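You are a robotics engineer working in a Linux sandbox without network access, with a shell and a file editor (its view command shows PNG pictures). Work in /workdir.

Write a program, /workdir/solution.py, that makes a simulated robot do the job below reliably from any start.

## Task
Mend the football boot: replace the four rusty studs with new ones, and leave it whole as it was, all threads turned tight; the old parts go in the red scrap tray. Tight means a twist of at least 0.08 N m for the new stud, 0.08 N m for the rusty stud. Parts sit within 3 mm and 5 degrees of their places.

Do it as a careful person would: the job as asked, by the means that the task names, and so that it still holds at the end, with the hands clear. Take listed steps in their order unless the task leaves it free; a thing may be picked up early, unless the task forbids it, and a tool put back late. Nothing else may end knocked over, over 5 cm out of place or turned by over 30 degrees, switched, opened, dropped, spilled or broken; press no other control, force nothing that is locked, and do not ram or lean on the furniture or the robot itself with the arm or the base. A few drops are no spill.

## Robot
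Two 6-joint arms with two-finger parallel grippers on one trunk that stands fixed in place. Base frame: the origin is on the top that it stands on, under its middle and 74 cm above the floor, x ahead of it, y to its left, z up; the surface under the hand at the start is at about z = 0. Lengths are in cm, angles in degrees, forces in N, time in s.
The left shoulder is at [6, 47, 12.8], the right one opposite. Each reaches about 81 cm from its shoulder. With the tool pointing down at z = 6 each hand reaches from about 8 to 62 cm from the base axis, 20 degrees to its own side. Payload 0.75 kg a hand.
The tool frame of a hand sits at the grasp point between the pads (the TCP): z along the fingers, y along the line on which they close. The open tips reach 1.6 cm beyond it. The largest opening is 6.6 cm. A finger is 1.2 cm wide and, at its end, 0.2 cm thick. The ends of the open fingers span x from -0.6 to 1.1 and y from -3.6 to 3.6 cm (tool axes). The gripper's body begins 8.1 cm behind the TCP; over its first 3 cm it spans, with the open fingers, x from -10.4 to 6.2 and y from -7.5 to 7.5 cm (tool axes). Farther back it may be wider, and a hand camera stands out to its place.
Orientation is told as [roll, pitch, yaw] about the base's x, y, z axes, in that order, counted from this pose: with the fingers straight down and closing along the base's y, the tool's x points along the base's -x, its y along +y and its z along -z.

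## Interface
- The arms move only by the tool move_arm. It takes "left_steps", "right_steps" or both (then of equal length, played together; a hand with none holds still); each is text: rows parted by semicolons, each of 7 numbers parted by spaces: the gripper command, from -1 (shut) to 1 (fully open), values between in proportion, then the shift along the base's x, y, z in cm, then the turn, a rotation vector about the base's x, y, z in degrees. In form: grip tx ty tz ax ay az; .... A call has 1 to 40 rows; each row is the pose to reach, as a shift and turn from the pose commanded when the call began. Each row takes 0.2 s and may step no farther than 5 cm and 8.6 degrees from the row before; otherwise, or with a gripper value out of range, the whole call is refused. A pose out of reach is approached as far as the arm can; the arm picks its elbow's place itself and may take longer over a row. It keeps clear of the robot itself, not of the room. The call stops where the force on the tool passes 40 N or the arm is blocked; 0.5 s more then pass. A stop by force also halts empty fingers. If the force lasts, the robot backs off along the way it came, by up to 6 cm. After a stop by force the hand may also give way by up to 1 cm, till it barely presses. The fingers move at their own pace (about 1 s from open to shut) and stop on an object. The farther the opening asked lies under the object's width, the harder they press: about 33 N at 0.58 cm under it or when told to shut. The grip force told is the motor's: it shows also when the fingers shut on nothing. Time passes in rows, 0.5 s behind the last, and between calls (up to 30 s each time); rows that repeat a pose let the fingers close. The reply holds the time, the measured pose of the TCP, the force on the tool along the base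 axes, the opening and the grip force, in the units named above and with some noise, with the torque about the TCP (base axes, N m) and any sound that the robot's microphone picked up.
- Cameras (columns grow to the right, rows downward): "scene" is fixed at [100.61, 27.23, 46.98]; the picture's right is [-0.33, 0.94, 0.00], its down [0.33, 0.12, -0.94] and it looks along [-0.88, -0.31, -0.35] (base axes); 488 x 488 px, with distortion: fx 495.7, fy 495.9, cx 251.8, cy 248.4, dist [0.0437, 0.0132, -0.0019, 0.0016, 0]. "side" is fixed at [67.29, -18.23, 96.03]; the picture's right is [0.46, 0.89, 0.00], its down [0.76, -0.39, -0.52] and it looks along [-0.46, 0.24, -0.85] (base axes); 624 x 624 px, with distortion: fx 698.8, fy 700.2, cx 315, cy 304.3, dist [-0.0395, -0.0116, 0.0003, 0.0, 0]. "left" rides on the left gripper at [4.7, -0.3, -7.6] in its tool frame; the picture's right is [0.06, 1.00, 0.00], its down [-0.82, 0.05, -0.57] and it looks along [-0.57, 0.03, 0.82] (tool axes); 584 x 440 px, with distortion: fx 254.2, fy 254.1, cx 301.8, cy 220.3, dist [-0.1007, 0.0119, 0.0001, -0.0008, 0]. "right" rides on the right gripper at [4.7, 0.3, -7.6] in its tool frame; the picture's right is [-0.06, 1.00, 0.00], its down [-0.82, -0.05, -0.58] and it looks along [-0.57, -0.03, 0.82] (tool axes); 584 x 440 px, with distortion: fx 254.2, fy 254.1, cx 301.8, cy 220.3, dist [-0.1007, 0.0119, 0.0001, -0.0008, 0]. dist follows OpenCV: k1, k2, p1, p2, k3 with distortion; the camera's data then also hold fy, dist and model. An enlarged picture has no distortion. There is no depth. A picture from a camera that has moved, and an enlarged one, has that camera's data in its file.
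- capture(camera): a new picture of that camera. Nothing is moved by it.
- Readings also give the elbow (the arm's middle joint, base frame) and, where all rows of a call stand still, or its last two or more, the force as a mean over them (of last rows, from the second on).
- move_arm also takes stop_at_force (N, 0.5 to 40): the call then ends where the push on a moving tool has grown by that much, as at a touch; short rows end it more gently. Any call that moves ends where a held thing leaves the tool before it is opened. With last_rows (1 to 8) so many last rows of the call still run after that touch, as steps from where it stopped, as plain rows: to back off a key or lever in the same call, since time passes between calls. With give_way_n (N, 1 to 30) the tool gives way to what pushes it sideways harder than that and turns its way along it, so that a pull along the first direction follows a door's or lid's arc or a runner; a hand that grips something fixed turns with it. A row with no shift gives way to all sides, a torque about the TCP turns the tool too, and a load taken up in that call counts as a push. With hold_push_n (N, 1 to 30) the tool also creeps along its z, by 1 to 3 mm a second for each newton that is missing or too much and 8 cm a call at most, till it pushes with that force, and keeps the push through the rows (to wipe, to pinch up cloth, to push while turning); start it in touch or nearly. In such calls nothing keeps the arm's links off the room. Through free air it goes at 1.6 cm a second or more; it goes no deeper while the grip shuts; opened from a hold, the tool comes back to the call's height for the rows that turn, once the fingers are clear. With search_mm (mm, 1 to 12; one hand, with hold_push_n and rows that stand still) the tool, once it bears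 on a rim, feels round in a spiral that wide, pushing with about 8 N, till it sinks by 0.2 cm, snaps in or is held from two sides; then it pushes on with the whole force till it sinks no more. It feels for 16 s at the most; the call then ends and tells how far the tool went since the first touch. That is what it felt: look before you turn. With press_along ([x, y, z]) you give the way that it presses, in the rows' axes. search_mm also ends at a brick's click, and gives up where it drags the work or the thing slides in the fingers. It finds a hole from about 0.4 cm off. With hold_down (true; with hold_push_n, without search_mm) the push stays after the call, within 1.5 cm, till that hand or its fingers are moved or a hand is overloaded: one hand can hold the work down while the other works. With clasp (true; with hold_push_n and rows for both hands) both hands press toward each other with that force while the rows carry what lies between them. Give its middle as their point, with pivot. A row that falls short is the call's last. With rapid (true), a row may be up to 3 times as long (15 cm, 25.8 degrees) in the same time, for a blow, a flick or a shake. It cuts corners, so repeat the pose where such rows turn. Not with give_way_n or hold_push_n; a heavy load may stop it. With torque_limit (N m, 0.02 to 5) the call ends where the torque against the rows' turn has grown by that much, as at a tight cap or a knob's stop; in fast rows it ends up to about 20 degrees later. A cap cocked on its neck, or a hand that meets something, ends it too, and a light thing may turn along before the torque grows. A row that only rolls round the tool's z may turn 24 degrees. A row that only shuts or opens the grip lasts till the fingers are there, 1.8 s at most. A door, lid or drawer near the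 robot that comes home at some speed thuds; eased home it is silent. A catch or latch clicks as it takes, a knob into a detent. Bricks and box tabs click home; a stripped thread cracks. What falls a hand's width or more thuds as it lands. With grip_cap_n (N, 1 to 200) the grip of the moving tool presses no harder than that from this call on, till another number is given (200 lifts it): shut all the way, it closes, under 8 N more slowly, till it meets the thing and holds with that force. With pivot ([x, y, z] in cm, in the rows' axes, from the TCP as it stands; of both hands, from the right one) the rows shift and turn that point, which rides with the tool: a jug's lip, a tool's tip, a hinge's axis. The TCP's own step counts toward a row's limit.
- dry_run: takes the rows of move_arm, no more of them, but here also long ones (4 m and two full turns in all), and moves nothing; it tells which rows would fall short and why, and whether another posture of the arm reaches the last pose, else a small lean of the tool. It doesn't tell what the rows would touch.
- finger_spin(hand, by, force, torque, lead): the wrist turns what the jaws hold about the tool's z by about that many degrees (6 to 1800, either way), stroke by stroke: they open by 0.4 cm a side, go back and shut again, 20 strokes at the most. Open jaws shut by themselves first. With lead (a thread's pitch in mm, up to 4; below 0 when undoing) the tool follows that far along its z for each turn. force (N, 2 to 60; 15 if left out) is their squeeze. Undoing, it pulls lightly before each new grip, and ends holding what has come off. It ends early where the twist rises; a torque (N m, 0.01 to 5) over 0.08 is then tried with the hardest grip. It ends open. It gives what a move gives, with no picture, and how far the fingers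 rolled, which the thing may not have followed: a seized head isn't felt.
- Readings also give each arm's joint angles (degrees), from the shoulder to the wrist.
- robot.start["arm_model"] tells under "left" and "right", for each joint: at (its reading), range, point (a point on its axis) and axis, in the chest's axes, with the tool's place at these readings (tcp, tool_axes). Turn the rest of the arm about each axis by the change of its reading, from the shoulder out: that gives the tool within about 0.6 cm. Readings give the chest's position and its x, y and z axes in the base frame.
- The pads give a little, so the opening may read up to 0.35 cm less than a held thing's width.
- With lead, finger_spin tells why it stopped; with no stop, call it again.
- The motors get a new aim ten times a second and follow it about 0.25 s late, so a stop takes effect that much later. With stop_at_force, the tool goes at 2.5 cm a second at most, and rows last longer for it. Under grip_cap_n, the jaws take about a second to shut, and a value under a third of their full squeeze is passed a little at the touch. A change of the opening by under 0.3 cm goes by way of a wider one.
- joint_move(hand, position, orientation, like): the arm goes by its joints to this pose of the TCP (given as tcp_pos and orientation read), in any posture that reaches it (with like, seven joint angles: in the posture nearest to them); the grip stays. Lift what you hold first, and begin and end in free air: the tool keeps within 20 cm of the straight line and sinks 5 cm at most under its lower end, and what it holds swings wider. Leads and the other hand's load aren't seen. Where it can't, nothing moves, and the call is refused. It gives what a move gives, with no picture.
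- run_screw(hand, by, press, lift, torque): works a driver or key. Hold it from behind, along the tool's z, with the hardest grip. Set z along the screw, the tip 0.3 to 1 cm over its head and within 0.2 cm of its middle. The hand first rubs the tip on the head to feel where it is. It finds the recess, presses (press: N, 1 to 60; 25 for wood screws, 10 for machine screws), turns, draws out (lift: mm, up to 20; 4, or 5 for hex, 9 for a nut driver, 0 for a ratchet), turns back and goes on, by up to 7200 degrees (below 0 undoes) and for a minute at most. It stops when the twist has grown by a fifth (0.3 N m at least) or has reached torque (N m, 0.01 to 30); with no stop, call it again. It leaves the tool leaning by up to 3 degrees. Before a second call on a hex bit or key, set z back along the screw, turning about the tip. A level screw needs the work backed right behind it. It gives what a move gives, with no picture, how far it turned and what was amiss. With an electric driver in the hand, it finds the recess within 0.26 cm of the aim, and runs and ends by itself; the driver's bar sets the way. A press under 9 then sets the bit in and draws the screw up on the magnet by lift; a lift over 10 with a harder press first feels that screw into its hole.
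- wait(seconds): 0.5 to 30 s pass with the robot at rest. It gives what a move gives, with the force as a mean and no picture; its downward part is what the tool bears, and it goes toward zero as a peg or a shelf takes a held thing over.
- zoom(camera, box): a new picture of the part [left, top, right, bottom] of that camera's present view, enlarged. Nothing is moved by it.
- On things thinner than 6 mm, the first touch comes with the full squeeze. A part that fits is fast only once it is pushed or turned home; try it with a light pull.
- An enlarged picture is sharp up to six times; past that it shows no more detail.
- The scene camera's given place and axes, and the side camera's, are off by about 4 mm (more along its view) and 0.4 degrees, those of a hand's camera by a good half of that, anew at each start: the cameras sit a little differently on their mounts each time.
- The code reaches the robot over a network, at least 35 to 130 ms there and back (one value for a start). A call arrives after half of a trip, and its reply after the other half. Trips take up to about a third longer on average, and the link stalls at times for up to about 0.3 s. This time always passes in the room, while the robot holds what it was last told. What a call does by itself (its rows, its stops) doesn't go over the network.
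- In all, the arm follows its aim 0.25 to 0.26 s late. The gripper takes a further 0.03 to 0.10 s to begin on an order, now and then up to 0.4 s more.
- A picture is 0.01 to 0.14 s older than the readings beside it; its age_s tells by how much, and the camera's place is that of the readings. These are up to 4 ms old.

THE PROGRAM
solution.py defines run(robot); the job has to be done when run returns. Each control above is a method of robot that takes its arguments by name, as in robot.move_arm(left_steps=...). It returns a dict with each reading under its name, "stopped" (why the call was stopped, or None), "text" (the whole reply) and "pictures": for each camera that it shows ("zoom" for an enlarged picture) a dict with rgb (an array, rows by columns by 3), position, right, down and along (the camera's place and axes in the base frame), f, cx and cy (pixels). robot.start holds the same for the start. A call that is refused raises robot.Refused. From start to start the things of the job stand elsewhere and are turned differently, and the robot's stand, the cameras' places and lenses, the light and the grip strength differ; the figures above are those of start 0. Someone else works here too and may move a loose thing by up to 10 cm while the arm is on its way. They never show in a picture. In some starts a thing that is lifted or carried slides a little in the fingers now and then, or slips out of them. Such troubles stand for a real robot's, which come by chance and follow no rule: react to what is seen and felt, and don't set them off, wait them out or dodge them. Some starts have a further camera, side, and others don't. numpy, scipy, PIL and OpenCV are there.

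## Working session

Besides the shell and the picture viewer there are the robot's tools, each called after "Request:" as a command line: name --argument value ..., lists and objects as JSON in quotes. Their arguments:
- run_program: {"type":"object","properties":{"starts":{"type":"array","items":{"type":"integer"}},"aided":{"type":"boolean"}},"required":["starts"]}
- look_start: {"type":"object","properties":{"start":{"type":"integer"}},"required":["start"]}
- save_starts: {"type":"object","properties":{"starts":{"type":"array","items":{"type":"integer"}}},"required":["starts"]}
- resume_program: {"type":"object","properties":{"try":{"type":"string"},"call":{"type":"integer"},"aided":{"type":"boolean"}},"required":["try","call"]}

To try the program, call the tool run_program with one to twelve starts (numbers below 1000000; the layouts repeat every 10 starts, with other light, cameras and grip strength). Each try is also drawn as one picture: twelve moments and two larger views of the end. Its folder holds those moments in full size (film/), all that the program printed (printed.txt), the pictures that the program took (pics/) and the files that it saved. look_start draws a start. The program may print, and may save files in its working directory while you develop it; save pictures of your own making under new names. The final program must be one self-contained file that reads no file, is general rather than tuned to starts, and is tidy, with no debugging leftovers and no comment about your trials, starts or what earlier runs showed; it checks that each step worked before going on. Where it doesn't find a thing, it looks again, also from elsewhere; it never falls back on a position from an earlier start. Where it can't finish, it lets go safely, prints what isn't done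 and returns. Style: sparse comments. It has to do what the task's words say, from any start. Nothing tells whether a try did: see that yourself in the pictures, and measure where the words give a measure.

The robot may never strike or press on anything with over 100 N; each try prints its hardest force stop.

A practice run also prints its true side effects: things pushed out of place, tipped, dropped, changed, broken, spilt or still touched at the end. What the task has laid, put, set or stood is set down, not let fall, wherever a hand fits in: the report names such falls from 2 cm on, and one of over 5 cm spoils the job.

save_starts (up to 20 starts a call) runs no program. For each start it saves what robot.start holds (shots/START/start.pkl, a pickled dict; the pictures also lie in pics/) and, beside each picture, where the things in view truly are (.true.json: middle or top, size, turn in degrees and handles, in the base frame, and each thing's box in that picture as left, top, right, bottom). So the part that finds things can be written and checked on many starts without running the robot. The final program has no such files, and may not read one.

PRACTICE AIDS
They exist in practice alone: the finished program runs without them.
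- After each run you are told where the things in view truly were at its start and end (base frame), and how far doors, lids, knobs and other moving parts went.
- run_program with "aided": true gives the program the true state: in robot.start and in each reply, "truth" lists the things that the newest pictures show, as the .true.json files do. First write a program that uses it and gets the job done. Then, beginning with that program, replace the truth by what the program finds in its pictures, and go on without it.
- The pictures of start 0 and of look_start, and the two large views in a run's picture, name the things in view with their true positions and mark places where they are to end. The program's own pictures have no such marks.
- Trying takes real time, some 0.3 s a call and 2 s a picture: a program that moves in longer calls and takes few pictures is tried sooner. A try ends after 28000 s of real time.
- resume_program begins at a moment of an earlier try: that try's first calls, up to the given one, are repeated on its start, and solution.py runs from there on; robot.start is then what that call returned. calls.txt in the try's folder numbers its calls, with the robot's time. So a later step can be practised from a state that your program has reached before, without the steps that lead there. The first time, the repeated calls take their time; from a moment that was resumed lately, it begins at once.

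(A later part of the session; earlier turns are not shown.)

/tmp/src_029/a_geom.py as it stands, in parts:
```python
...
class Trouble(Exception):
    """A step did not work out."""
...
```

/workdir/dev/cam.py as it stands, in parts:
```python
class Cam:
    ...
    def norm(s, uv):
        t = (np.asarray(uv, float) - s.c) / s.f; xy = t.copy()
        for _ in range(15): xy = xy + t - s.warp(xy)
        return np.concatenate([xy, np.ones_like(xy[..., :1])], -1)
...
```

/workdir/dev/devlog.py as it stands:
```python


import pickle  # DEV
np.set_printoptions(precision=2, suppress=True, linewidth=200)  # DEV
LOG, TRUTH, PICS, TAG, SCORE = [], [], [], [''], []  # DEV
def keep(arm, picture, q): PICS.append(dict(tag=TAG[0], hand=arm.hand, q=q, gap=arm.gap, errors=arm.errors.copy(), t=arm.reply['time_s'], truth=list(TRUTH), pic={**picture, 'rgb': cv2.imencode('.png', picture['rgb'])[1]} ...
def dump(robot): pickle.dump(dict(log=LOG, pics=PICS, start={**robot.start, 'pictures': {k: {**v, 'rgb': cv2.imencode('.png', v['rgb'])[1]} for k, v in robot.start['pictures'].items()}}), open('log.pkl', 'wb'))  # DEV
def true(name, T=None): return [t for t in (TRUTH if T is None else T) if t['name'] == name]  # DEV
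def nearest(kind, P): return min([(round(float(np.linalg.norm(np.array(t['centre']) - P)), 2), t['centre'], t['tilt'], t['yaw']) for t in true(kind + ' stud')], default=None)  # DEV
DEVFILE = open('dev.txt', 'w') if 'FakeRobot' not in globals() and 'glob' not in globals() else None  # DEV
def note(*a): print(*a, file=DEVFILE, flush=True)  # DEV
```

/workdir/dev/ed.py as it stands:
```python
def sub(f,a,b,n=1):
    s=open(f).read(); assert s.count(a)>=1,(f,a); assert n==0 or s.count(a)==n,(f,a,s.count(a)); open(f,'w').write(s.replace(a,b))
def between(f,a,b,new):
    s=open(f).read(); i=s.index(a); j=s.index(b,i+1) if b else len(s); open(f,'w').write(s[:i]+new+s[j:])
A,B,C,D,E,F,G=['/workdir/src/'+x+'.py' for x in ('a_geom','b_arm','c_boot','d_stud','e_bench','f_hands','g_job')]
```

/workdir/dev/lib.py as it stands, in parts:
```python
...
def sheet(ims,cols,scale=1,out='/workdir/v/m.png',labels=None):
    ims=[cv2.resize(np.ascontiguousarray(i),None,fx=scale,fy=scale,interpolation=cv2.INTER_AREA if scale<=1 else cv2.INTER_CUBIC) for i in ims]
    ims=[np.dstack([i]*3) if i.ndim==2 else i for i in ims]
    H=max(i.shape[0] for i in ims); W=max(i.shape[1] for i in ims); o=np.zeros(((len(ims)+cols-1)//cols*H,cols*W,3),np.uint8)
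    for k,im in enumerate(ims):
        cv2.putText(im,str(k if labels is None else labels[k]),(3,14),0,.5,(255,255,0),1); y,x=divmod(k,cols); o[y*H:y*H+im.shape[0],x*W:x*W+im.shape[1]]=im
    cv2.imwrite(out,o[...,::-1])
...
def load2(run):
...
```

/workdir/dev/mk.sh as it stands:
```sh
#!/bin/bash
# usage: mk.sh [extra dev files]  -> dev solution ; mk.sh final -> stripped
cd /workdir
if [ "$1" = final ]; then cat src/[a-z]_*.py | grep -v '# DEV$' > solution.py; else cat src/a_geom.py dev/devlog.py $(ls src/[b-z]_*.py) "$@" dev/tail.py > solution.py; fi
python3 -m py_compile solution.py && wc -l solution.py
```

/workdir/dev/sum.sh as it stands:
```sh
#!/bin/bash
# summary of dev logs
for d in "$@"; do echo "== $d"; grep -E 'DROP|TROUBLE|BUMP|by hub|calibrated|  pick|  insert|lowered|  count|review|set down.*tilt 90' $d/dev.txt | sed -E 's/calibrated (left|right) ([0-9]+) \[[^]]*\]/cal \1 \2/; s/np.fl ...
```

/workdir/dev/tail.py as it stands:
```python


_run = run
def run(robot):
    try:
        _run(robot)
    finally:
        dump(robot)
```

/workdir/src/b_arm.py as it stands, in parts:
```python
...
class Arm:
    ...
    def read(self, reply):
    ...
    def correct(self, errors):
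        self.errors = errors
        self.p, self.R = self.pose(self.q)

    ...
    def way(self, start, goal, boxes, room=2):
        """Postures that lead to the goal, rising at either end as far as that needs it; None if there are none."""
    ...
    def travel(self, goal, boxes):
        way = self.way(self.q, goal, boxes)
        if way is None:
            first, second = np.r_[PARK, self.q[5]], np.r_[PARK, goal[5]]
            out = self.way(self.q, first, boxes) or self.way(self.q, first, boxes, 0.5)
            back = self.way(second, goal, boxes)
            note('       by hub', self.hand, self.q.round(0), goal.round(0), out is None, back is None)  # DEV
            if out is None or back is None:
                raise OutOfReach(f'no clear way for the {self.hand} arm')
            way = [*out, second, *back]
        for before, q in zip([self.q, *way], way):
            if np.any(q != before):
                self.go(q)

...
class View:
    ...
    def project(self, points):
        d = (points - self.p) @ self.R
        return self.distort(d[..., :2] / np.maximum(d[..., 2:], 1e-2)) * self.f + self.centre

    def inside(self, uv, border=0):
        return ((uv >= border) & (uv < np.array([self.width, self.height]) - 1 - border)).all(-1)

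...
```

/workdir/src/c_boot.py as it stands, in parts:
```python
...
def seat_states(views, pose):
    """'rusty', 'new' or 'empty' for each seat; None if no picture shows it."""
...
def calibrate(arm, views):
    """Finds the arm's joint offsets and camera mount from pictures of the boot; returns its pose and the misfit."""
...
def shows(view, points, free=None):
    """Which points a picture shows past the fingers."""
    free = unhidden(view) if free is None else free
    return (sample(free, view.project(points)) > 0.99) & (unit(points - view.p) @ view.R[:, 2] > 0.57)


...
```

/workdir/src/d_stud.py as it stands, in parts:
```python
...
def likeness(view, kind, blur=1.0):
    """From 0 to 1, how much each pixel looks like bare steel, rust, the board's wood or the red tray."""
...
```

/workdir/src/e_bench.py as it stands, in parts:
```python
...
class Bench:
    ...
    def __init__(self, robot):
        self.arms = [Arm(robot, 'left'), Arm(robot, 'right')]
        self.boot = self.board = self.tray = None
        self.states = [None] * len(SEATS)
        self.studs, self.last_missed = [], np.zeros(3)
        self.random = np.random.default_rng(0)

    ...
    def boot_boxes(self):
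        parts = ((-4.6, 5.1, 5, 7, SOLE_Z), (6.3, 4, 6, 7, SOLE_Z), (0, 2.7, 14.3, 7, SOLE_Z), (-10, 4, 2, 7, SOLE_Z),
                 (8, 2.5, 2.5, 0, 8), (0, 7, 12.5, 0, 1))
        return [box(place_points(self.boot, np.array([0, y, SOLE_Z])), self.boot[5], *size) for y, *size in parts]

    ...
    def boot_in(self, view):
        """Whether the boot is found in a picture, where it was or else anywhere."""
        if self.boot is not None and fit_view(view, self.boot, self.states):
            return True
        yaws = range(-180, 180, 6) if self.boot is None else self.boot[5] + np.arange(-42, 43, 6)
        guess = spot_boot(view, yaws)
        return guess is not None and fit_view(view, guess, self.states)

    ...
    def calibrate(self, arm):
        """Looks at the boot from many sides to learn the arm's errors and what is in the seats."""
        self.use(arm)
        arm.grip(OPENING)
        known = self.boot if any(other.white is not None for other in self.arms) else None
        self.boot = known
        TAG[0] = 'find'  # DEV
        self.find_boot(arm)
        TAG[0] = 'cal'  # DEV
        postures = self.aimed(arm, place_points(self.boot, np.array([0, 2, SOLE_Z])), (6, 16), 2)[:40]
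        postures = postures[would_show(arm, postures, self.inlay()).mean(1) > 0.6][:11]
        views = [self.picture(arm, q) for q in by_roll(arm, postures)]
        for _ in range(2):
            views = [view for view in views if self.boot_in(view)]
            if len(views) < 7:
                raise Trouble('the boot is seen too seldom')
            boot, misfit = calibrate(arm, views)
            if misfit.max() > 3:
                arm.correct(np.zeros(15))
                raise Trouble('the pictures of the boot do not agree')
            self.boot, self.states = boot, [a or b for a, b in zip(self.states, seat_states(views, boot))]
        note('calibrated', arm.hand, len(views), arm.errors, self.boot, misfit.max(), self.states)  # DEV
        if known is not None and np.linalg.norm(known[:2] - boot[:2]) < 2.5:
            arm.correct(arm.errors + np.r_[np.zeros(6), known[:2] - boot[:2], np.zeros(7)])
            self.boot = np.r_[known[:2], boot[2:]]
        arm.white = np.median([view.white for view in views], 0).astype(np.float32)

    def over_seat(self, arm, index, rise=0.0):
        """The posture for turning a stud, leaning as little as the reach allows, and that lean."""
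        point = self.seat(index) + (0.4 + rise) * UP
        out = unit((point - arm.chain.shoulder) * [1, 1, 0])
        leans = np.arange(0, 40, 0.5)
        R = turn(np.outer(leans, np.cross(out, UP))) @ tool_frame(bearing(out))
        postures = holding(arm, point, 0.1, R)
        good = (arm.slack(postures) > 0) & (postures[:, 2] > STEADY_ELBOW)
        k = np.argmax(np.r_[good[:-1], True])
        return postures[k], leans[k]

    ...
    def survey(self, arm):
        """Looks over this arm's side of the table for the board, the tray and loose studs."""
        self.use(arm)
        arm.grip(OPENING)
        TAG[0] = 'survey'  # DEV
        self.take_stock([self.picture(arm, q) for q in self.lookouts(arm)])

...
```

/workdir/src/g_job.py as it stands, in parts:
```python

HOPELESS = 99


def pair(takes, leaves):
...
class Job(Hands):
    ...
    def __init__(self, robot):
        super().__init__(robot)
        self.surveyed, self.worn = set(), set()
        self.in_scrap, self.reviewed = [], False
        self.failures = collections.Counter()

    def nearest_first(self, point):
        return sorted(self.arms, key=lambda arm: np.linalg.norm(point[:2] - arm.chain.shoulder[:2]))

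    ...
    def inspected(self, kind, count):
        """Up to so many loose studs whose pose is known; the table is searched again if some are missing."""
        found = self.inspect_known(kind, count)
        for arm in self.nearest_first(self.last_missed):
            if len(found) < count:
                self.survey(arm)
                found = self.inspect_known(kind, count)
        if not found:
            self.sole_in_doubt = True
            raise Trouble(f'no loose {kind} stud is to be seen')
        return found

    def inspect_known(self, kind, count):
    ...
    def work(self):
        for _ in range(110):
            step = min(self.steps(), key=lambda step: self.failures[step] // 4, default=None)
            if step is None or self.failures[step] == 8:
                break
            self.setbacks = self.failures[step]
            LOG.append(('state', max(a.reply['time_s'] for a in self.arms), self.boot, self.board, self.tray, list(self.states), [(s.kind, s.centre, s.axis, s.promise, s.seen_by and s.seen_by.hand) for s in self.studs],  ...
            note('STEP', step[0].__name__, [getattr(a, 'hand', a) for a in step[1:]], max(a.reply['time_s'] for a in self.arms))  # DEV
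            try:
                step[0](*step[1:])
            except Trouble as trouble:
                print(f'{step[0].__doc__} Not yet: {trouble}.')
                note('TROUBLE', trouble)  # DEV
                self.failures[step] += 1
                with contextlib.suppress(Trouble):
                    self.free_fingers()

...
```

```bash
cd /workdir && python3 - <<'E'
exec(open('dev/ed.py').read())
sub(B,"self.way(self.q, first, boxes, 0.5)","self.way(self.q, first, boxes, 0.8)")
sub(E,"self.boot = self.board = self.tray = None\n","self.boot = self.first_boot = self.board = self.tray = None\n")
between(E,"        known = self.boot if any","        TAG[0] = 'find'","        self.boot = known = self.first_boot\n")
between(E,"        for _ in range(2):\n            views = [view for view in views if self.boot_in(view)]","    def over_seat",'''        for _ in range(2):
            views = [view for view in views if self.boot_in(view)]
            if len(views) < 7:
                raise Trouble('the boot is seen too seldom')
            boot, misfit = calibrate(arm, views)
            views = list(itertools.compress(views, misfit < 3.5))
            if len(views) < 7:
                arm.correct(np.zeros(15))
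                raise Trouble('the pictures of the boot do not agree')
            self.boot, self.states = boot, [a or b for a, b in zip(self.states, seat_states(views, boot))]
        note('calibrated', arm.hand, len(views), arm.errors, self.boot, misfit.max(), self.states)  # DEV
        if known is None:
            self.first_boot = boot
        elif np.linalg.norm(known[:2] - boot[:2]) < 2.5:
            arm.correct(arm.errors + np.r_[np.zeros(6), known[:2] - boot[:2], np.zeros(7)])
            self.boot = np.r_[known[:2], boot[2:]]
        arm.white = np.median([view.white for view in views], 0).astype(np.float32)

''')
sub(E,"(0, 7, 12.5, 0, 1))","(0, 7, 12.5, 0, 1.5))")
sub(G,"self.surveyed, self.worn = set(), set()","self.surveyed, self.worn, self.searches = set(), set(), set()")
between(G,"        found = self.inspect_known(kind, count)\n        for arm","        if not found:",'''        found = self.inspect_known(kind, count)
        for arm in self.nearest_first(self.last_missed):
            if not found or (len(found) < count and (arm, count) not in self.searches):
                self.survey(arm)
                self.searches.add((arm, count))
                found = self.inspect_known(kind, count)
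''')
sub(G,"            except Trouble as trouble:\n","            except FAULTS as trouble:\n")
sub(G,"HOPELESS = 99\n","HOPELESS = 99\nFAULTS = Trouble, ValueError, IndexError, cv2.error\n")
sub(G,"                note('TROUBLE', trouble)  # DEV\n","                note('TROUBLE', trouble if isinstance(trouble, Trouble) else 'CRASH ' + __import__('traceback').format_exc())  # DEV\n")
E
grep -n "contextlib.suppress" src/*; W=230 dev/sum.sh runs/032_start74 | grep -v -E '^cal|count|by hub' | head -50; grep -n fallen runs/032_start7[2-5]/dev.txt | cut -c1-230 | sed 's/np.float64//g' | grep -v 'fallen \[\]'
```

```text
src/f_hands.py:91:        with contextlib.suppress(Bump):
src/f_hands.py:169:            with contextlib.suppress(Bump):
src/g_job.py:140:                    with contextlib.suppress(OutOfReach):
src/g_job.py:342:                with contextlib.suppress(Trouble):
src/g_job.py:347:            with contextlib.suppress(Trouble):
== runs/032_start74
  pick right rusty pitch 0 lean 0 cost 0.1 3.2 shift [-0.05 -0.02  0.  ] match 0.89 (0.81, [17.7, 0.7, 0.9], 0, -70.0)
  pick right rusty pitch 0 lean 0 cost 0.1 3.2 shift [-0.02 -0.01  0.  ] match 0.89 (0.8, [17.7, 0.7, 0.9], 0, -62.0)
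DROP left Load(kind='rusty', pitch=0) [40.5  1.8 17.6] 469.2
TROUBLE test drop
  pick right rusty pitch 0 lean 0 cost 0.1 3.2 shift [-0.02  0.04  0.  ] match 0.91 (0.74, [19.8, 4.6, 0.9], 0, 124.0)
  pick left new pitch 0 lean 0 cost 0.1 3.2 shift [-0.    0.01  0.  ] match 0.75 (0.79, [48.5, 24.6, 1.1], 0, -2.0)
DROP left Load(kind='new', pitch=np.int64(0)) [33.9  1.8 21.4] 756.6
TROUBLE test drop
  pick left new pitch 55 lean 35 cost 2.8 3.2 shift [ 0.02 -0.06  0.  ] match 1.03 (0.82, [26.4, 28.6, 0.9], 90, 91.0)
  insert 0 left pitch 55 cost 3.3 elbow 69 shift [-0.08 -0.05  0.  ] 0.92 [37.16  3.45  0.02  0.21  0.75  0.03] stud off (([-0.01,  0.06,  0.1 ]), 1)
DROP left Load(kind='new', pitch=np.int64(55)) [38.7 14.7 19.1] 854.3
     lowered 0 0 [4.84 1.49 3.02] 0.0 1.0
TROUBLE the stud has slipped out of the fingers
  pick left new pitch 130 lean 50 cost 4.4 3.2 shift [-0.05 -0.13  0.  ] match 1.17 (0.96, [43.9, 28.6, 1.1], 180, 97.0)
  set down left [18.   0.   0.9] tilt 90 lean 40 [ 0.05 -0.13 -0.21] 1.63 946.8
  pick left new pitch 65 lean 25 cost 3.0 3.2 shift [-0.05  0.02  0.  ] match 0.86 (0.68, [17.7, 0.6, 0.9], 90, -29.0)
  insert 0 left pitch 65 cost 4.3 elbow 87 shift [-0.1  -0.07  0.  ] 0.93 [37.16  3.45  0.02  0.21  0.75  0.03] stud off (([-0.12,  0.01,  0.03]), 2)
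     lowered 0 0 [0.03 0.07 0.04] 1.63 10.7
  pick left new pitch 130 lean 50 cost 2.7 3.2 shift [-0.23 -0.11  0.  ] match -0.96 (2.39, [41.5, 28.1, 1.8], 111, -96.0)
TROUBLE the stud is no longer where it was seen
  pick left new pitch 35 lean 35 cost 2.3 3.6 shift [-0.02  0.03  0.  ] match 0.97 (1.02, [42.7, 19.5, 0.9], 90, -151.0)
  pick left new pitch 65 lean 25 cost 2.2 3.2 shift [ 0.02 -0.02  0.  ] match 0.95 (0.7, [15.6, 6.7, 0.9], 90, 73.0)
  insert 2 left pitch 65 cost 4.6 elbow 38 shift [0. 0. 0.] 0.93 [37.09  3.42 -0.06  0.34  0.6   0.04] stud off (([-0.02, -0.07,  0.  ]), 12)
     lowered 0 0 [0.04 0.04 0.01] 1.63 11.3
  pick left new pitch 0 lean 0 cost 0.8 3.6 shift [0.   0.07 0.  ] match 1.02 (1.0, [41.5, 28.1, 1.8], 111, -96.0)
  pick left new pitch 90 lean 0 cost 1.1 3.2 shift [-0.03  0.01  0.  ] match 0.96 (0.66, [22.8, 12.8, 0.9], 90, -140.0)
  set down left [16.   8.   0.9] tilt 90 lean 0 [-0.   -0.03 -0.05] 1.63 1413.6
  pick left new pitch 50 lean 40 cost 3.8 3.2 shift [-0.06 -0.19  0.  ] match 0.95 (1.14, [15.7, 8.9, 0.9], 90, -30.0)
  insert 3 left pitch 50 cost 3.6 elbow 58 shift [-0.12 -0.05  0.  ] 0.95 [37.13  3.46 -0.07  0.42  0.01  0.18] stud off (([ 0.01,  0.  , -0.01]), 2)
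DROP left Load(kind='new', pitch=np.int64(50)) [32.3  2.9 19.5] 1462.6
     lowered 0 0 [-8.75  0.54  3.44] 0.0 -1.2
TROUBLE the stud has slipped out of the fingers
  pick right new pitch 95 lean 16 cost 1.2 3.2 shift [0.08 0.01 0.  ] match 0.95 (1.0, [17.6, 0.9, 0.9], 111, -169.0)
  set down right [16.   8.   0.9] tilt 90 lean 5 [0.01 0.02 0.26] 1.63 1565.6
  pick left new pitch 50 lean 40 cost 3.7 3.2 shift [ 0.03 -0.08  0.  ] match 0.97 (1.1, [16.0, 8.9, 0.9], 90, 150.0)
  insert 3 left pitch 50 cost 3.6 elbow 58 shift [-0.15 -0.07  0.  ] 0.95 [37.13  3.46 -0.07  0.42  0.01  0.18] stud off (([-0.03,  0.02,  0.16]), 1)
DROP left Load(kind='new', pitch=np.int64(50)) [40.4 10.  19.3] 1663.7
     lowered 0 0 [-0.64  7.87  3.11] 0.0 1.4
TROUBLE the stud has slipped out of the fingers
  pick right new pitch 70 lean 41 cost 4.7 3.2 shift [ 0.03 -0.08  0.  ] match 0.90 (0.83, [17.9, 0.3, 0.9], 112, 110.0)
  insert 5 right pitch 70 cost 7.2 elbow 32 shift [-0.15  0.18  0.  ] 0.96 [37.13  3.46 -0.07  0.42  0.01  0.18] stud off (([-0.17, -0.06,  0.4 ]), 2)
     lowered 0 0 [-0.05 -0.01  0.45] 1.63 9.9
     lowered 0.28 0 [ 0.16 -0.15  0.43] 1.63 9.5
TROUBLE no loose new stud is to be seen
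TROUBLE no loose new stud is to be seen
TROUBLE no loose new stud is to be seen
TROUBLE no loose new stud is to be seen
TROUBLE no loose new stud is to be seen
TROUBLE no loose new stud is to be seen
runs/032_start72/dev.txt:26:  fallen [('rusty', array([30.46,  0.81, 14.93]), (1.41, [31.7, 1.5, 14.9], 0, 129.0))] [('peak', 0.9)] [('new stud', [34.3, 9.8, 15.1]), ('new stud', [29.0, -8.2, 15.1]), ('rusty stud', [31.7, 1.5, 14.
runs/032_start72/dev.txt:109:  fallen [('new', array([33.87, -2.58, 14.93]), (7.43, [29.0, -8.2, 15.1], 0, -90.0)), ('new', array([30.57,  7.52, 14.93]), (1.73, [31.6, 8.9, 15.0], 32, 95.0))] [('peak', 0.65), ('peak', 0.31)] [('ne
runs/032_start72/dev.txt:113:  fallen [('new', array([29.29,  9.08, 14.93]), (2.32, [31.6, 8.9, 15.0], 32, 95.0))] [('peak', 0.28)] [('new stud', [31.6, 8.9, 15.0])]
runs/032_start72/dev.txt:117:  fallen [('new', array([29.57,  7.33, 14.93]), (1.85, [31.0, 8.5, 15.0], 33, 111.0))] [('peak', 0.29)] [('new stud', [31.0, 8.5, 15.0])]
runs/032_start73/dev.txt:23:  fallen [('rusty', array([30.1 ,  9.99, 14.93]), (0.58, [29.7, 9.8, 15.3], 0, 123.0))] [('peak', 0.86)] []
runs/032_start73/dev.txt:110:  fallen [('new', array([29.44,  9.55, 14.93]), (1.17, [30.4, 9.5, 15.6], 0, 132.0))] [('peak', 0.48)] []
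runs/032_start73/dev.txt:114:  fallen [('new', array([30.91, 11.3 , 14.93]), (0.2, [30.9, 11.1, 14.9], 90, 125.0))] [('peak', 0.52)] [('new stud', [30.9, 11.1, 14.9])]
runs/032_start74/dev.txt:57:  fallen [('rusty', array([40.62,  1.54, 14.93]), (0.94, [40.5, 2.4, 15.3], 0, 124.0))] [('peak', 0.87)] []
runs/032_start74/dev.txt:222:  fallen [('new', array([39.3 ,  7.07, 14.93]), (0.86, [39.5, 7.9, 14.9], 112, 126.0))] [('peak', 0.5)] [('new stud', [39.5, 7.9, 14.9])]
```

```bash
cd /workdir && dev/mk.sh
```

```text
1825 solution.py
```

Request:
run_program --starts '[100,101,102,103,104,105,106,107,108,109]' --aided true

```text
start 100: the program ran to its end; ended at 1144 s after 821 calls; force stops 0; side effects: none; picture: runs/033_start100/film.png
truly, at the start (base frame, cm): new stud middle [20.9, 24.9, 1.1], turned 39.0 degrees; new stud middle [34.3, 9.8, 15.1], turned -90.0 degrees; new stud middle [38.3, 25.2, 1.1], turned -61.0 degrees; new stud middle [37.7, 16.6, 1.1], turned -144.0 degrees; new stud middle [29.0, -8.2, 15.1], turned -90.0 degrees; new stud middle [40.6, 32.3, 1.1], turned 68.0 degrees; rusty stud middle [29.7, 9.8, 14.9], turned -90.0 degrees; rusty stud middle [28.8, -2.6, 14.9], turned -90.0 degrees; rusty stud middle [35.5, -2.6, 14.9], turned -90.0 degrees; rusty stud middle [34.9, -8.2, 14.9], turned -90.0 degrees; scrap top [29.2, -26.3, 0.4], turned -83.0 degrees; football boot middle [32.0, -0.7, 7.3], turned -90.0 degrees; stud board middle [31.0, 27.8, 0.9], turned -90.0 degrees; red scrap tray middle [29.2, -26.3, 1.2], turned -83.0 degrees
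truly, at the end (base frame, cm): new stud middle [28.7, -2.5, 15.1], turned -85.0 degrees; new stud middle [34.3, 9.8, 15.1], turned -91.0 degrees; new stud middle [35.4, -2.6, 15.1], turned -75.0 degrees; new stud middle [34.7, -8.2, 15.1], turned -146.0 degrees; new stud middle [28.8, -8.1, 15.1], turned -91.0 degrees; new stud middle [29.7, 9.9, 15.1], turned -35.0 degrees; rusty stud middle [29.5, -27.5, 1.3], turned -105.0 degrees; rusty stud middle [29.1, -24.7, 1.3], turned 11.0 degrees; rusty stud middle [29.8, -30.4, 1.3], turned -16.0 degrees; rusty stud middle [28.7, -22.0, 1.3], turned 180.0 degrees; scrap top [29.3, -26.2, 0.4], turned -83.0 degrees; stud board middle [31.0, 27.8, 0.9], turned -90.0 degrees; red scrap tray middle [29.3, -26.2, 1.2], turned -83.0 degrees
The boot is mended.

start 101: the program ran to its end; ended at 1251 s after 890 calls; force stops 0; side effects: none; picture: runs/033_start101/film.png
truly, at the start (base frame, cm): new stud middle [49.1, 12.7, 1.1], turned 155.0 degrees; new stud middle [39.3, 14.8, 15.1], turned -90.0 degrees; new stud middle [46.8, 36.3, 1.1], turned -33.0 degrees; new stud middle [49.7, 19.1, 1.1], turned 111.0 degrees; new stud middle [34.0, -3.2, 15.1], turned -90.0 degrees; new stud middle [41.9, 32.5, 2.0], turned -160.0 degrees; rusty stud middle [34.7, 14.8, 14.9], turned -90.0 degrees; rusty stud middle [33.8, 2.4, 14.9], turned -90.0 degrees; rusty stud middle [40.5, 2.4, 14.9], turned -90.0 degrees; rusty stud middle [39.9, -3.2, 14.9], turned -90.0 degrees; scrap top [40.2, -26.4, 0.4], turned -78.0 degrees; football boot middle [37.0, 4.3, 7.3], turned -90.0 degrees; stud board middle [36.0, 32.8, 0.9], turned -90.0 degrees; red scrap tray middle [40.2, -26.4, 1.2], turned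 -78.0 degrees
truly, at the end (base frame, cm): new stud middle [39.9, -3.2, 15.1], turned 109.0 degrees; new stud middle [39.3, 14.8, 15.1], turned -90.0 degrees; new stud middle [34.7, 14.8, 15.1], turned -156.0 degrees; new stud middle [40.5, 2.4, 15.1], turned 127.0 degrees; new stud middle [34.0, -3.2, 15.1], turned -90.0 degrees; new stud middle [33.8, 2.4, 15.1], turned 31.0 degrees; rusty stud middle [41.0, -28.3, 1.2], turned -124.0 degrees; rusty stud middle [39.9, -25.0, 1.3], turned -108.0 degrees; rusty stud middle [39.4, -22.2, 1.3], turned 150.0 degrees; rusty stud middle [38.2, -28.2, 1.3], turned -89.0 degrees; scrap top [40.4, -26.3, 0.4], turned -78.0 degrees; stud board middle [36.0, 32.8, 0.9], turned -90.0 degrees; red scrap tray middle [40.4, -26.3, 1.2], turned -78.0 degrees
The boot is mended.

start 102: the program ran to its end; ended at 1196 s after 892 calls; force stops 0; side effects: none; picture: runs/033_start102/film.png
truly, at the start (base frame, cm): new stud middle [39.2, 30.2, 1.1], turned -96.0 degrees; new stud middle [34.3, 9.8, 15.1], turned -90.0 degrees; new stud middle [44.8, 3.6, 1.1], turned 135.0 degrees; new stud middle [43.1, 24.1, 1.1], turned 146.0 degrees; new stud middle [29.0, -8.2, 15.1], turned -90.0 degrees; new stud middle [35.2, 39.8, 1.1], turned -97.0 degrees; rusty stud middle [29.7, 9.8, 14.9], turned -90.0 degrees; rusty stud middle [28.8, -2.6, 14.9], turned -90.0 degrees; rusty stud middle [35.5, -2.6, 14.9], turned -90.0 degrees; rusty stud middle [34.9, -8.2, 14.9], turned -90.0 degrees; scrap top [28.7, -24.5, 0.4], turned -89.0 degrees; football boot middle [32.0, -0.7, 7.3], turned -90.0 degrees; red scrap tray middle [28.7, -24.5, 1.2], turned -89.0 degrees; stud board middle [31.0, 27.8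, 0.9], turned -90.0 degrees
truly, at the end (base frame, cm): new stud middle [28.8, -2.6, 15.1], turned 101.0 degrees; new stud middle [34.3, 9.8, 15.1], turned -90.0 degrees; new stud middle [35.5, -2.6, 15.1], turned 131.0 degrees; new stud middle [34.9, -8.2, 15.1], turned -98.0 degrees; new stud middle [29.0, -8.2, 15.1], turned -90.0 degrees; new stud middle [29.7, 9.8, 15.1], turned 140.0 degrees; rusty stud middle [28.9, -25.5, 1.3], turned -47.0 degrees; rusty stud middle [28.8, -22.8, 1.3], turned 172.0 degrees; rusty stud middle [29.2, -28.4, 1.3], turned -17.0 degrees; rusty stud middle [28.7, -19.9, 1.3], turned -32.0 degrees; scrap top [28.9, -24.2, 0.4], turned -89.0 degrees; stud board middle [31.0, 27.8, 0.9], turned -90.0 degrees; red scrap tray middle [28.9, -24.2, 1.2], turned -89.0 degrees
The boot is mended.

start 103: the program ran to its end; ended at 1159 s after 822 calls; force stops 0; side effects: none; picture: runs/033_start103/film.png
truly, at the start (base frame, cm): new stud middle [39.2, 40.7, 1.1], turned -119.0 degrees; new stud middle [34.4, 9.8, 15.1], turned -90.0 degrees; new stud middle [35.5, 17.2, 1.1], turned 30.0 degrees; new stud middle [39.0, 18.4, 1.1], turned -176.0 degrees; new stud middle [29.0, -8.2, 15.1], turned -90.0 degrees; new stud middle [44.3, -6.2, 1.1], turned -15.0 degrees; rusty stud middle [29.8, 9.8, 14.9], turned -90.0 degrees; rusty stud middle [28.8, -2.6, 14.9], turned -90.0 degrees; rusty stud middle [35.5, -2.6, 14.9], turned -90.0 degrees; rusty stud middle [34.9, -8.2, 14.9], turned -90.0 degrees; scrap top [28.4, -26.9, 0.4], turned -79.0 degrees; football boot middle [32.0, -0.7, 7.3], turned -90.0 degrees; red scrap tray middle [28.4, -26.9, 1.2], turned -79.0 degrees; stud board middle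 [31.0, 27.8, 0.9], turned -90.0 degrees
truly, at the end (base frame, cm): new stud middle [29.8, 9.8, 15.1], turned 117.0 degrees; new stud middle [34.4, 9.8, 15.1], turned -90.0 degrees; new stud middle [35.5, -2.6, 15.1], turned -33.0 degrees; new stud middle [28.8, -2.6, 15.1], turned 150.0 degrees; new stud middle [29.0, -8.2, 15.1], turned -90.0 degrees; new stud middle [34.9, -8.2, 15.1], turned -62.0 degrees; rusty stud middle [28.8, -28.1, 1.3], turned -135.0 degrees; rusty stud middle [28.2, -25.5, 1.3], turned 178.0 degrees; rusty stud middle [29.1, -31.0, 1.3], turned -1.0 degrees; rusty stud middle [27.7, -22.6, 1.3], turned -180.0 degrees; scrap top [28.5, -26.9, 0.4], turned -79.0 degrees; stud board middle [31.0, 27.8, 0.9], turned -90.0 degrees; red scrap tray middle [28.5, -26.9, 1.2], turned -79.0 degrees
The boot is mended.

start 104: the program ran to its end; ended at 1467 s after 1167 calls; force stops 0; side effects: none; picture: runs/033_start104/film.png
truly, at the start (base frame, cm): new stud middle [43.9, 28.6, 1.1], turned 97.0 degrees; new stud middle [39.4, 14.8, 15.1], turned -90.0 degrees; new stud middle [42.7, 19.5, 0.9], turned -151.0 degrees; new stud middle [26.4, 28.6, 0.9], turned 91.0 degrees; new stud middle [34.0, -3.2, 15.1], turned -90.0 degrees; new stud middle [48.5, 24.6, 1.1], turned -2.0 degrees; rusty stud middle [34.8, 14.8, 14.9], turned -90.0 degrees; rusty stud middle [33.8, 2.4, 14.9], turned -90.0 degrees; rusty stud middle [40.5, 2.4, 14.9], turned -90.0 degrees; rusty stud middle [39.9, -3.2, 14.9], turned -90.0 degrees; scrap top [39.9, -25.2, 0.4], turned -87.0 degrees; football boot middle [37.0, 4.3, 7.3], turned -90.0 degrees; stud board middle [36.0, 32.8, 0.9], turned -90.0 degrees; red scrap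 tray middle [39.9, -25.2, 1.2], turned -87.0 degrees
truly, at the end (base frame, cm): new stud middle [40.5, 2.4, 15.1], turned 118.0 degrees; new stud middle [39.3, 14.8, 15.1], turned -90.0 degrees; new stud middle [39.9, -3.2, 15.1], turned 43.0 degrees; new stud middle [34.7, 14.8, 15.1], turned -2.0 degrees; new stud middle [34.0, -3.2, 15.1], turned -90.0 degrees; new stud middle [33.8, 2.4, 15.1], turned 176.0 degrees; rusty stud middle [39.9, -27.1, 1.3], turned 31.0 degrees; rusty stud middle [39.7, -23.9, 1.3], turned -106.0 degrees; rusty stud middle [39.9, -29.6, 1.3], turned -45.0 degrees; rusty stud middle [39.8, -21.2, 1.3], turned 166.0 degrees; scrap top [40.0, -25.2, 0.4], turned -87.0 degrees; stud board middle [36.0, 32.8, 0.9], turned -90.0 degrees; red scrap tray middle [40.0, -25.2, 1.2], turned -87.0 degrees
Bring a rusty stud to the tray. Not yet: no loose rusty stud is to be seen.
The boot is mended.

start 105: the program ran to its end; ended at 1169 s after 860 calls; force stops 0; side effects: none; picture: runs/033_start105/film.png
truly, at the start (base frame, cm): new stud middle [37.0, 41.4, 1.1], turned -39.0 degrees; new stud middle [34.3, 9.8, 15.1], turned -90.0 degrees; new stud middle [18.7, 33.1, 1.1], turned 178.0 degrees; new stud middle [50.0, 26.2, 0.9], turned 169.0 degrees; new stud middle [29.0, -8.2, 15.1], turned -90.0 degrees; new stud middle [43.5, 5.3, 1.1], turned -18.0 degrees; rusty stud middle [29.7, 9.8, 14.9], turned -90.0 degrees; rusty stud middle [28.8, -2.6, 14.9], turned -90.0 degrees; rusty stud middle [35.5, -2.6, 14.9], turned -90.0 degrees; rusty stud middle [34.9, -8.2, 14.9], turned -90.0 degrees; scrap top [35.5, -29.8, 0.4], turned -97.0 degrees; football boot middle [32.0, -0.7, 7.3], turned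 -90.0 degrees; stud board middle [41.0, 29.3, 0.9], turned -95.0 degrees; red scrap tray middle [35.5, -29.8, 1.2], turned -97.0 degrees
truly, at the end (base frame, cm): new stud middle [29.8, 9.8, 15.1], turned -157.0 degrees; new stud middle [34.3, 9.9, 15.1], turned -90.0 degrees; new stud middle [28.9, -2.6, 15.1], turned -95.0 degrees; new stud middle [35.0, -8.1, 15.1], turned -122.0 degrees; new stud middle [29.1, -8.2, 15.1], turned -90.0 degrees; new stud middle [35.6, -2.5, 15.1], turned -48.0 degrees; rusty stud middle [34.8, -31.4, 1.2], turned -132.0 degrees; rusty stud middle [36.0, -28.3, 1.3], turned -79.0 degrees; rusty stud middle [35.2, -34.0, 1.3], turned -17.0 degrees; rusty stud middle [36.2, -25.5, 1.3], turned 164.0 degrees; scrap top [35.6, -29.7, 0.4], turned -97.0 degrees; red scrap tray middle [35.6, -29.7, 1.2], turned -97.0 degrees; stud board middle [41.0, 29.3, 0.9], turned -95.0 degrees
The boot is mended.

start 106: the program ran to its end; ended at 1078 s after 832 calls; force stops 0; side effects: none; picture: runs/033_start106/film.png
truly, at the start (base frame, cm): new stud middle [36.9, 33.8, 2.0], turned 152.0 degrees; new stud middle [34.3, 9.8, 15.1], turned -90.0 degrees; new stud middle [41.5, 22.9, 1.1], turned 146.0 degrees; new stud middle [43.1, 12.8, 1.1], turned 65.0 degrees; new stud middle [29.0, -8.2, 15.1], turned -90.0 degrees; new stud middle [41.9, 4.8, 1.1], turned -105.0 degrees; rusty stud middle [29.7, 9.8, 14.9], turned -90.0 degrees; rusty stud middle [28.8, -2.6, 14.9], turned -90.0 degrees; rusty stud middle [35.5, -2.6, 14.9], turned -90.0 degrees; rusty stud middle [34.9, -8.2, 14.9], turned -90.0 degrees; scrap top [29.8, -32.0, 0.4], turned -84.0 degrees; football boot middle [32.0, -0.7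, 7.3], turned -90.0 degrees; stud board middle [31.0, 27.8, 0.9], turned -90.0 degrees; red scrap tray middle [29.8, -32.0, 1.2], turned -84.0 degrees
truly, at the end (base frame, cm): new stud middle [29.7, 9.8, 15.1], turned 14.0 degrees; new stud middle [34.3, 9.8, 15.1], turned -90.0 degrees; new stud middle [28.8, -2.6, 15.1], turned 5.0 degrees; new stud middle [35.5, -2.6, 15.1], turned 122.0 degrees; new stud middle [29.0, -8.2, 15.1], turned -90.0 degrees; new stud middle [34.9, -8.2, 15.1], turned -137.0 degrees; rusty stud middle [30.1, -33.8, 1.2], turned -167.0 degrees; rusty stud middle [29.8, -31.5, 1.2], turned -76.0 degrees; rusty stud middle [30.4, -36.5, 1.3], turned -16.0 degrees; rusty stud middle [29.7, -28.1, 1.3], turned 167.0 degrees; scrap top [30.1, -32.4, 0.4], turned -84.0 degrees; red scrap tray middle [30.1, -32.4, 1.2], turned -84.0 degrees; stud board middle [31.0, 27.8, 0.9], turned -90.0 degrees
The boot is mended.

start 107: the program ran to its end; ended at 1046 s after 810 calls; force stops 0; side effects: none; picture: runs/033_start107/film.png
truly, at the start (base frame, cm): new stud middle [42.9, 35.4, 1.1], turned 155.0 degrees; new stud middle [34.4, 9.8, 15.1], turned -90.0 degrees; new stud middle [35.2, 41.8, 1.1], turned -53.0 degrees; new stud middle [40.5, 16.9, 1.1], turned 142.0 degrees; new stud middle [29.0, -8.2, 15.1], turned -90.0 degrees; new stud middle [45.4, 8.7, 1.1], turned 70.0 degrees; rusty stud middle [29.8, 9.8, 14.9], turned -90.0 degrees; rusty stud middle [28.8, -2.6, 14.9], turned -90.0 degrees; rusty stud middle [35.5, -2.6, 14.9], turned -90.0 degrees; rusty stud middle [34.9, -8.2, 14.9], turned -90.0 degrees; scrap top [32.0, -33.3, 0.4], turned -112.0 degrees; football boot middle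 [32.0, -0.7, 7.3], turned -90.0 degrees; stud board middle [31.0, 27.8, 0.9], turned -90.0 degrees; red scrap tray middle [32.0, -33.3, 1.2], turned -112.0 degrees
truly, at the end (base frame, cm): new stud middle [29.7, 9.8, 15.1], turned 25.0 degrees; new stud middle [34.3, 9.7, 15.1], turned -90.0 degrees; new stud middle [28.7, -2.6, 15.1], turned 139.0 degrees; new stud middle [34.8, -8.3, 15.1], turned 161.0 degrees; new stud middle [28.9, -8.2, 15.1], turned -90.0 degrees; new stud middle [35.4, -2.7, 15.1], turned 38.0 degrees; rusty stud middle [31.5, -34.6, 1.3], turned -153.0 degrees; rusty stud middle [32.8, -32.1, 1.3], turned -76.0 degrees; rusty stud middle [30.6, -37.2, 1.3], turned -46.0 degrees; rusty stud middle [33.9, -29.4, 1.3], turned -45.0 degrees; scrap top [32.1, -33.2, 0.4], turned -112.0 degrees; red scrap tray middle [32.1, -33.2, 1.2], turned -112.0 degrees; stud board middle [31.0, 27.8, 0.9], turned -90.0 degrees
The boot is mended.

start 108: the program ran to its end; ended at 1083 s after 818 calls; force stops 0; side effects: none; picture: runs/033_start108/film.png
truly, at the start (base frame, cm): new stud middle [44.5, 25.3, 1.1], turned 13.0 degrees; new stud middle [34.4, 9.8, 15.1], turned -90.0 degrees; new stud middle [39.7, 34.8, 1.1], turned 142.0 degrees; new stud middle [40.6, 28.6, 0.9], turned 97.0 degrees; new stud middle [29.0, -8.2, 15.1], turned -90.0 degrees; new stud middle [39.1, 23.1, 0.9], turned -85.0 degrees; rusty stud middle [29.8, 9.8, 14.9], turned -90.0 degrees; rusty stud middle [28.8, -2.6, 14.9], turned -90.0 degrees; rusty stud middle [35.5, -2.6, 14.9], turned -90.0 degrees; rusty stud middle [34.9, -8.2, 14.9], turned -90.0 degrees; scrap top [35.0, -28.3, 0.4], turned -70.0 degrees; football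 boot middle [32.0, -0.7, 7.3], turned -90.0 degrees; stud board middle [31.0, 27.8, 0.9], turned -90.0 degrees; red scrap tray middle [35.0, -28.3, 1.2], turned -70.0 degrees
truly, at the end (base frame, cm): new stud middle [28.8, -2.6, 15.1], turned -124.0 degrees; new stud middle [34.3, 9.8, 15.1], turned -90.0 degrees; new stud middle [34.9, -8.2, 15.1], turned 125.0 degrees; new stud middle [35.5, -2.6, 15.1], turned 87.0 degrees; new stud middle [29.0, -8.2, 15.1], turned -90.0 degrees; new stud middle [29.7, 9.8, 15.1], turned 42.0 degrees; rusty stud middle [35.6, -29.4, 1.3], turned -135.0 degrees; rusty stud middle [36.0, -26.0, 1.2], turned -31.0 degrees; rusty stud middle [36.5, -32.2, 1.3], turned -1.0 degrees; rusty stud middle [34.0, -24.2, 1.3], turned -174.0 degrees; scrap top [35.2, -28.2, 0.4], turned -70.0 degrees; stud board middle [31.0, 27.8, 0.9], turned -90.0 degrees; red scrap tray middle [35.2, -28.2, 1.2], turned -70.0 degrees
Unscrew a rusty stud. Not yet: the right arm stopped (right hand): the held thing left the tool; the commanded pose is now the measured one.
The boot is mended.

start 109: the program ran to its end; ended at 1125 s after 836 calls; force stops 0; side effects: none; picture: runs/033_start109/film.png
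truly, at the start (base frame, cm): new stud middle [41.8, 13.3, 1.1], turned -18.0 degrees; new stud middle [34.4, 9.8, 15.1], turned -90.0 degrees; new stud middle [40.2, 36.8, 1.1], turned -66.0 degrees; new stud middle [42.7, 24.6, 1.1], turned 176.0 degrees; new stud middle [29.0, -8.2, 15.1], turned -90.0 degrees; new stud middle [20.2, 24.5, 1.1], turned -167.0 degrees; rusty stud middle [29.8, 9.8, 14.9], turned -90.0 degrees; rusty stud middle [28.8, -2.6, 14.9], turned -90.0 degrees; rusty stud middle [35.5, -2.6, 14.9], turned -90.0 degrees; rusty stud middle [34.9, -8.2, 14.9], turned -90.0 degrees; scrap top [36.2, -24.4, 0.4], turned -89.0 degrees; football boot middle [32.0, -0.7, 7.3], turned -90.0 degrees; stud board middle [31.0, 27.8, 0.9], turned -90.0 degrees; red scrap tray middle [36.2, -24.4, 1.2], turned -89.0 degrees
truly, at the end (base frame, cm): new stud middle [34.9, -8.2, 15.1], turned -19.0 degrees; new stud middle [34.4, 9.8, 15.1], turned -90.0 degrees; new stud middle [35.5, -2.6, 15.1], turned -8.0 degrees; new stud middle [29.8, 9.8, 15.1], turned 70.0 degrees; new stud middle [29.0, -8.2, 15.1], turned -90.0 degrees; new stud middle [28.8, -2.6, 15.1], turned 70.0 degrees; rusty stud middle [36.4, -25.6, 1.3], turned -107.0 degrees; rusty stud middle [36.3, -22.9, 1.3], turned -153.0 degrees; rusty stud middle [36.5, -28.4, 1.3], turned -15.0 degrees; rusty stud middle [36.2, -20.3, 1.3], turned 0.0 degrees; scrap top [36.3, -24.3, 0.4], turned -89.0 degrees; stud board middle [31.0, 27.8, 0.9], turned -90.0 degrees; red scrap tray middle [36.3, -24.3, 1.2], turned -89.0 degrees
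The boot is mended.
```

```bash
cd /workdir; grep -n -B22 -A22 TROUBLE runs/033_start104/dev.txt | sed 's/np.float64//g; s/array//g' | cut -c1-250; grep -h -E 'TROUBLE|BUMP|CRASH' runs/033*/dev.txt | cut -c1-200
```

```text
3-calibrated right 11 [ 2.36  0.81 -0.14 -7.42 -1.2   1.12 -0.15 -0.24  0.19  0.06  0.01 -0.16  0.11  0.03  0.01] [37.17  3.42  0.    0.    0.   -0.28] 0.8270903615563985 ['rusty', 'new', 'rusty', 'rusty', 'new', 'rusty']
4-STEP look_round ['right'] 32.9
5-  stock None [ 39.8 -26.1   3. ] []
6-STEP learn ['left'] 52.8
7-  find boot left 1.00 (([37.3 ,  4.4 , -0.83,  2.09, -0.49,  2.68]), (1.0))
8-calibrated left 11 [-0.56 -0.17 -0.31  1.53  0.49 -2.51  0.04 -0.05 -0.04  0.23 -0.01 -0.24 -0.37 -0.22  0.01] [37.01  4.11  0.    0.    0.   -0.01] 0.619581940006948 ['rusty', 'new', 'rusty', 'rusty', 'new', 'rusty']
9-STEP look_round ['left'] 87.0
10-  stock [36.2  31.95  1.5 ] [ 39.8 -26.1   3. ] [('new', ([26.71, 27.7 ]), (1.5)), ('new', ([49.08, 23.7 ]), (1.4)), ('new', ([44.21, 27.88]), (1.4)), ('new', ([42.93, 18.66]), (1.3)), ('new', ([43.61, -5.86]), 0.77)]
11-STEP remove [0] 107.0
12-  seat 0 left 2 [37.18  3.44  0.01  0.35 -0.2   0.07] rusty [([37.0, 4.3, 7.3], -90.0)]
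13-     hold 0 left gap 1.62 [0.01 0.01 0.02] trim 0.00 [1.0, -0.8, 0.1] 124.5
14-     hold 0 left gap 1.62 [0.05 0.   0.02] trim 0.00 [0.2, -0.1, -0.3] 138.0
15-     hold 0 left gap 1.62 [0.01 0.02 0.11] trim 0.00 [0.2, 0.3, 0.0] 149.9
16-     hold 0 left gap 1.62 [0.01 0.03 0.07] trim 0.00 [0.1, 0.3, -0.5] 162.8
17-     pull True 0.03 1.62 [-3.4, 3.3, -22.5] 167.7
18-     hold 0 left gap 1.62 [ 0.05 -0.03  0.07] trim 0.00 [0.4, 0.2, 1.1] 177.7
19-     pull False 0.55 1.62 [-4.0, 3.7, -5.2] 182.6
20-  set down left [18.   0.   0.9] tilt 0 lean 0 [ 0.01 -0.01  0.04] 1.62 197.1
21-STEP scrap [1] 199.9
22-  inspect right rusty [16.56 -1.69 -3.7 ] tilt 90 75 match -0.32 [(-0.44, 90), (-0.47, 90), (-0.59, 180), (-0.61, 0)] (8.35, [10.8, -5.6, 0.9], 180, -6.0)
23-  stock [36.35 31.95 -1.5 ] [ 39.8 -26.1   3. ] [('new', ([44.24, 27.89]), (1.6)), ('new', ([48.96, 23.71]), (1.4)), ('new', ([42.94, 18.67]), (1.4)), ('new', ([26.75, 27.77]), (1.3)), ('new', ([11.16, -6.46]), (0.6)), ('new', ([43.5 , -5.84]), 0.
24-  stock [36.35 31.95 -1.5 ] [ 39.8 -26.1   3. ] [('new', ([26.75, 27.77]), (1.3)), ('new', ([10.24, -6.16]), (1.2)), ('new', ([42.84, 18.94]), (1.2)), ('new', ([48.82, 24.43]), 0.77), ('new', ([44.12, 28.38]), 0.77)]
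25:TROUBLE no loose rusty stud is to be seen
26-STEP clear_sole [] 256.4
27-  fallen []  []
28-STEP scrap [1] 274.2
29-  tray [ 39.8 -26.1   3. ] 0.99 [ 39.8 -26.1   3. ] [([39.9, -25.2, 1.2], -87.0)]
30-  count 0  0
31-  stock [36.35 31.95  1.5 ] [ 39.8 -26.1   3. ] [('new', ([26.78, 27.71]), (1.6)), ('new', ([42.99, 18.62]), (1.75)), ('new', ([48.77, 23.58]), (1.4)), ('new', ([44.13, 27.81]), (1.4)), ('new', ([11.05, -6.57]), (1.2)), ('new', ([43.4 , -6.32]), (
32-  inspect right rusty [ 36.36 -21.02  -2.73] tilt 90 -63 match -0.89 [(-1.22, 90), (-1.23, 90), (-1.35, 180), (-1.43, 0)] (25.32, [39.9, -3.2, 14.9], 0, -90.0)
33-  stock [36.35 31.95  1.5 ] [ 39.8 -26.1   3. ] [('new', ([26.78, 27.71]), (1.6)), ('new', ([48.77, 23.58]), (1.4)), ('new', ([44.13, 27.81]), (1.4)), ('new', ([43.4 , -6.32]), (0.87)), ('new', ([41.68, -6.83]), 0.77), ('new', ([42.84, 18.83]), 0.
34-  inspect right rusty [10.94 -6.41  1.15] tilt 180 -7 match 0.69 [(1.8, 180), (1.64, 0), (1.55, 90), (1.52, 90)] (0.86, [10.8, -5.6, 0.9], 180, -6.0)
35-  pick right rusty pitch 5 lean 5 cost 1.6 3.2 shift [-0.01  0.03  0.  ] match 0.73 (0.83, [10.8, -5.6, 0.9], 180, -6.0)
36-     gap 1.62 [-0.04  0.03  0.08] 32.8
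37-  tray [ 39.8 -26.1   3. ] 0.99 [ 39.8 -26.1   3. ] [([39.9, -25.2, 1.2], -87.0)]
38-  count 0  0
39-  set down right [ 39.87 -27.5    1.3 ] tilt 0 lean 5 [0.01 0.01 0.16] 1.62 372.4
40-STEP remove [2] 375.1
41-  seat 2 left 2 [37.16  3.42  0.01 -0.11 -0.28 -0.05] rusty [([37.0, 4.3, 7.3], -90.0)]
42-     hold 2 left gap 1.62 [ 0.01  0.05 -0.1 ] trim 0.00 [4.9, -10.3, 2.0] 390.9
43-     hold 2 left gap 1.62 [ 0.1  -0.02 -0.11] trim 0.00 [8.7, -13.3, 6.2] 402.8
44-     hold 2 left gap 1.62 [ 0.07 -0.02 -0.04] trim 0.00 [6.4, -8.8, 2.3] 415.6
45-     hold 2 left gap 1.62 [ 0.05 -0.   -0.07] trim 0.00 [2.9, -3.9, 0.4] 428.4
46-     pull True 0.00 1.62 [-9.2, 15.4, -20.2] 432.7
47-     hold 2 left gap 1.62 [0.03 0.04 0.02] trim 0.00 [7.5, -12.9, 5.9] 441.6
TROUBLE no loose rusty stud is to be seen
       BUMP 350.0 [ 34.58   6.25 112.09  -0.1   61.62 -30.99] [ 35.53 -26.58   7.73] stopped (right hand): the held thing left the tool; the commanded pose is now the measured
TROUBLE the right arm stopped (right hand): the held thing left the tool; the commanded pose is now the measured one
```

```bash
cd /workdir && cat > dev/t43.py <<'E'
exec(open('dev/lib.py').read())
d,arms,V=load2('033_start104')
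P=np.array([10.9,-6.4,1]); ims=[]; L=[]
for v in V:
    if v.tag in('survey',) and 200<v.t<360:
        if shows(v,P[None])[0]:
            u=v.project(P).astype(int); 
            if v.inside(u,25):
                c=v.rgb[u[1]-24:u[1]+24,u[0]-24:u[0]+24]
                ev=np.dstack([likeness(v,'rusty',0.7),likeness(v,'new',0.7),likeness(v,'new',0.7)])[u[1]-24:u[1]+24,u[0]-24:u[0]+24]
                ims.append(np.hstack([c,(ev*255).astype(np.uint8)])); L.append(f'{v.hand[0]}{v.t:.0f}')
sheet(ims,4,3,labels=L)
E
python3 dev/t43.py
```

```text
(no output)
```

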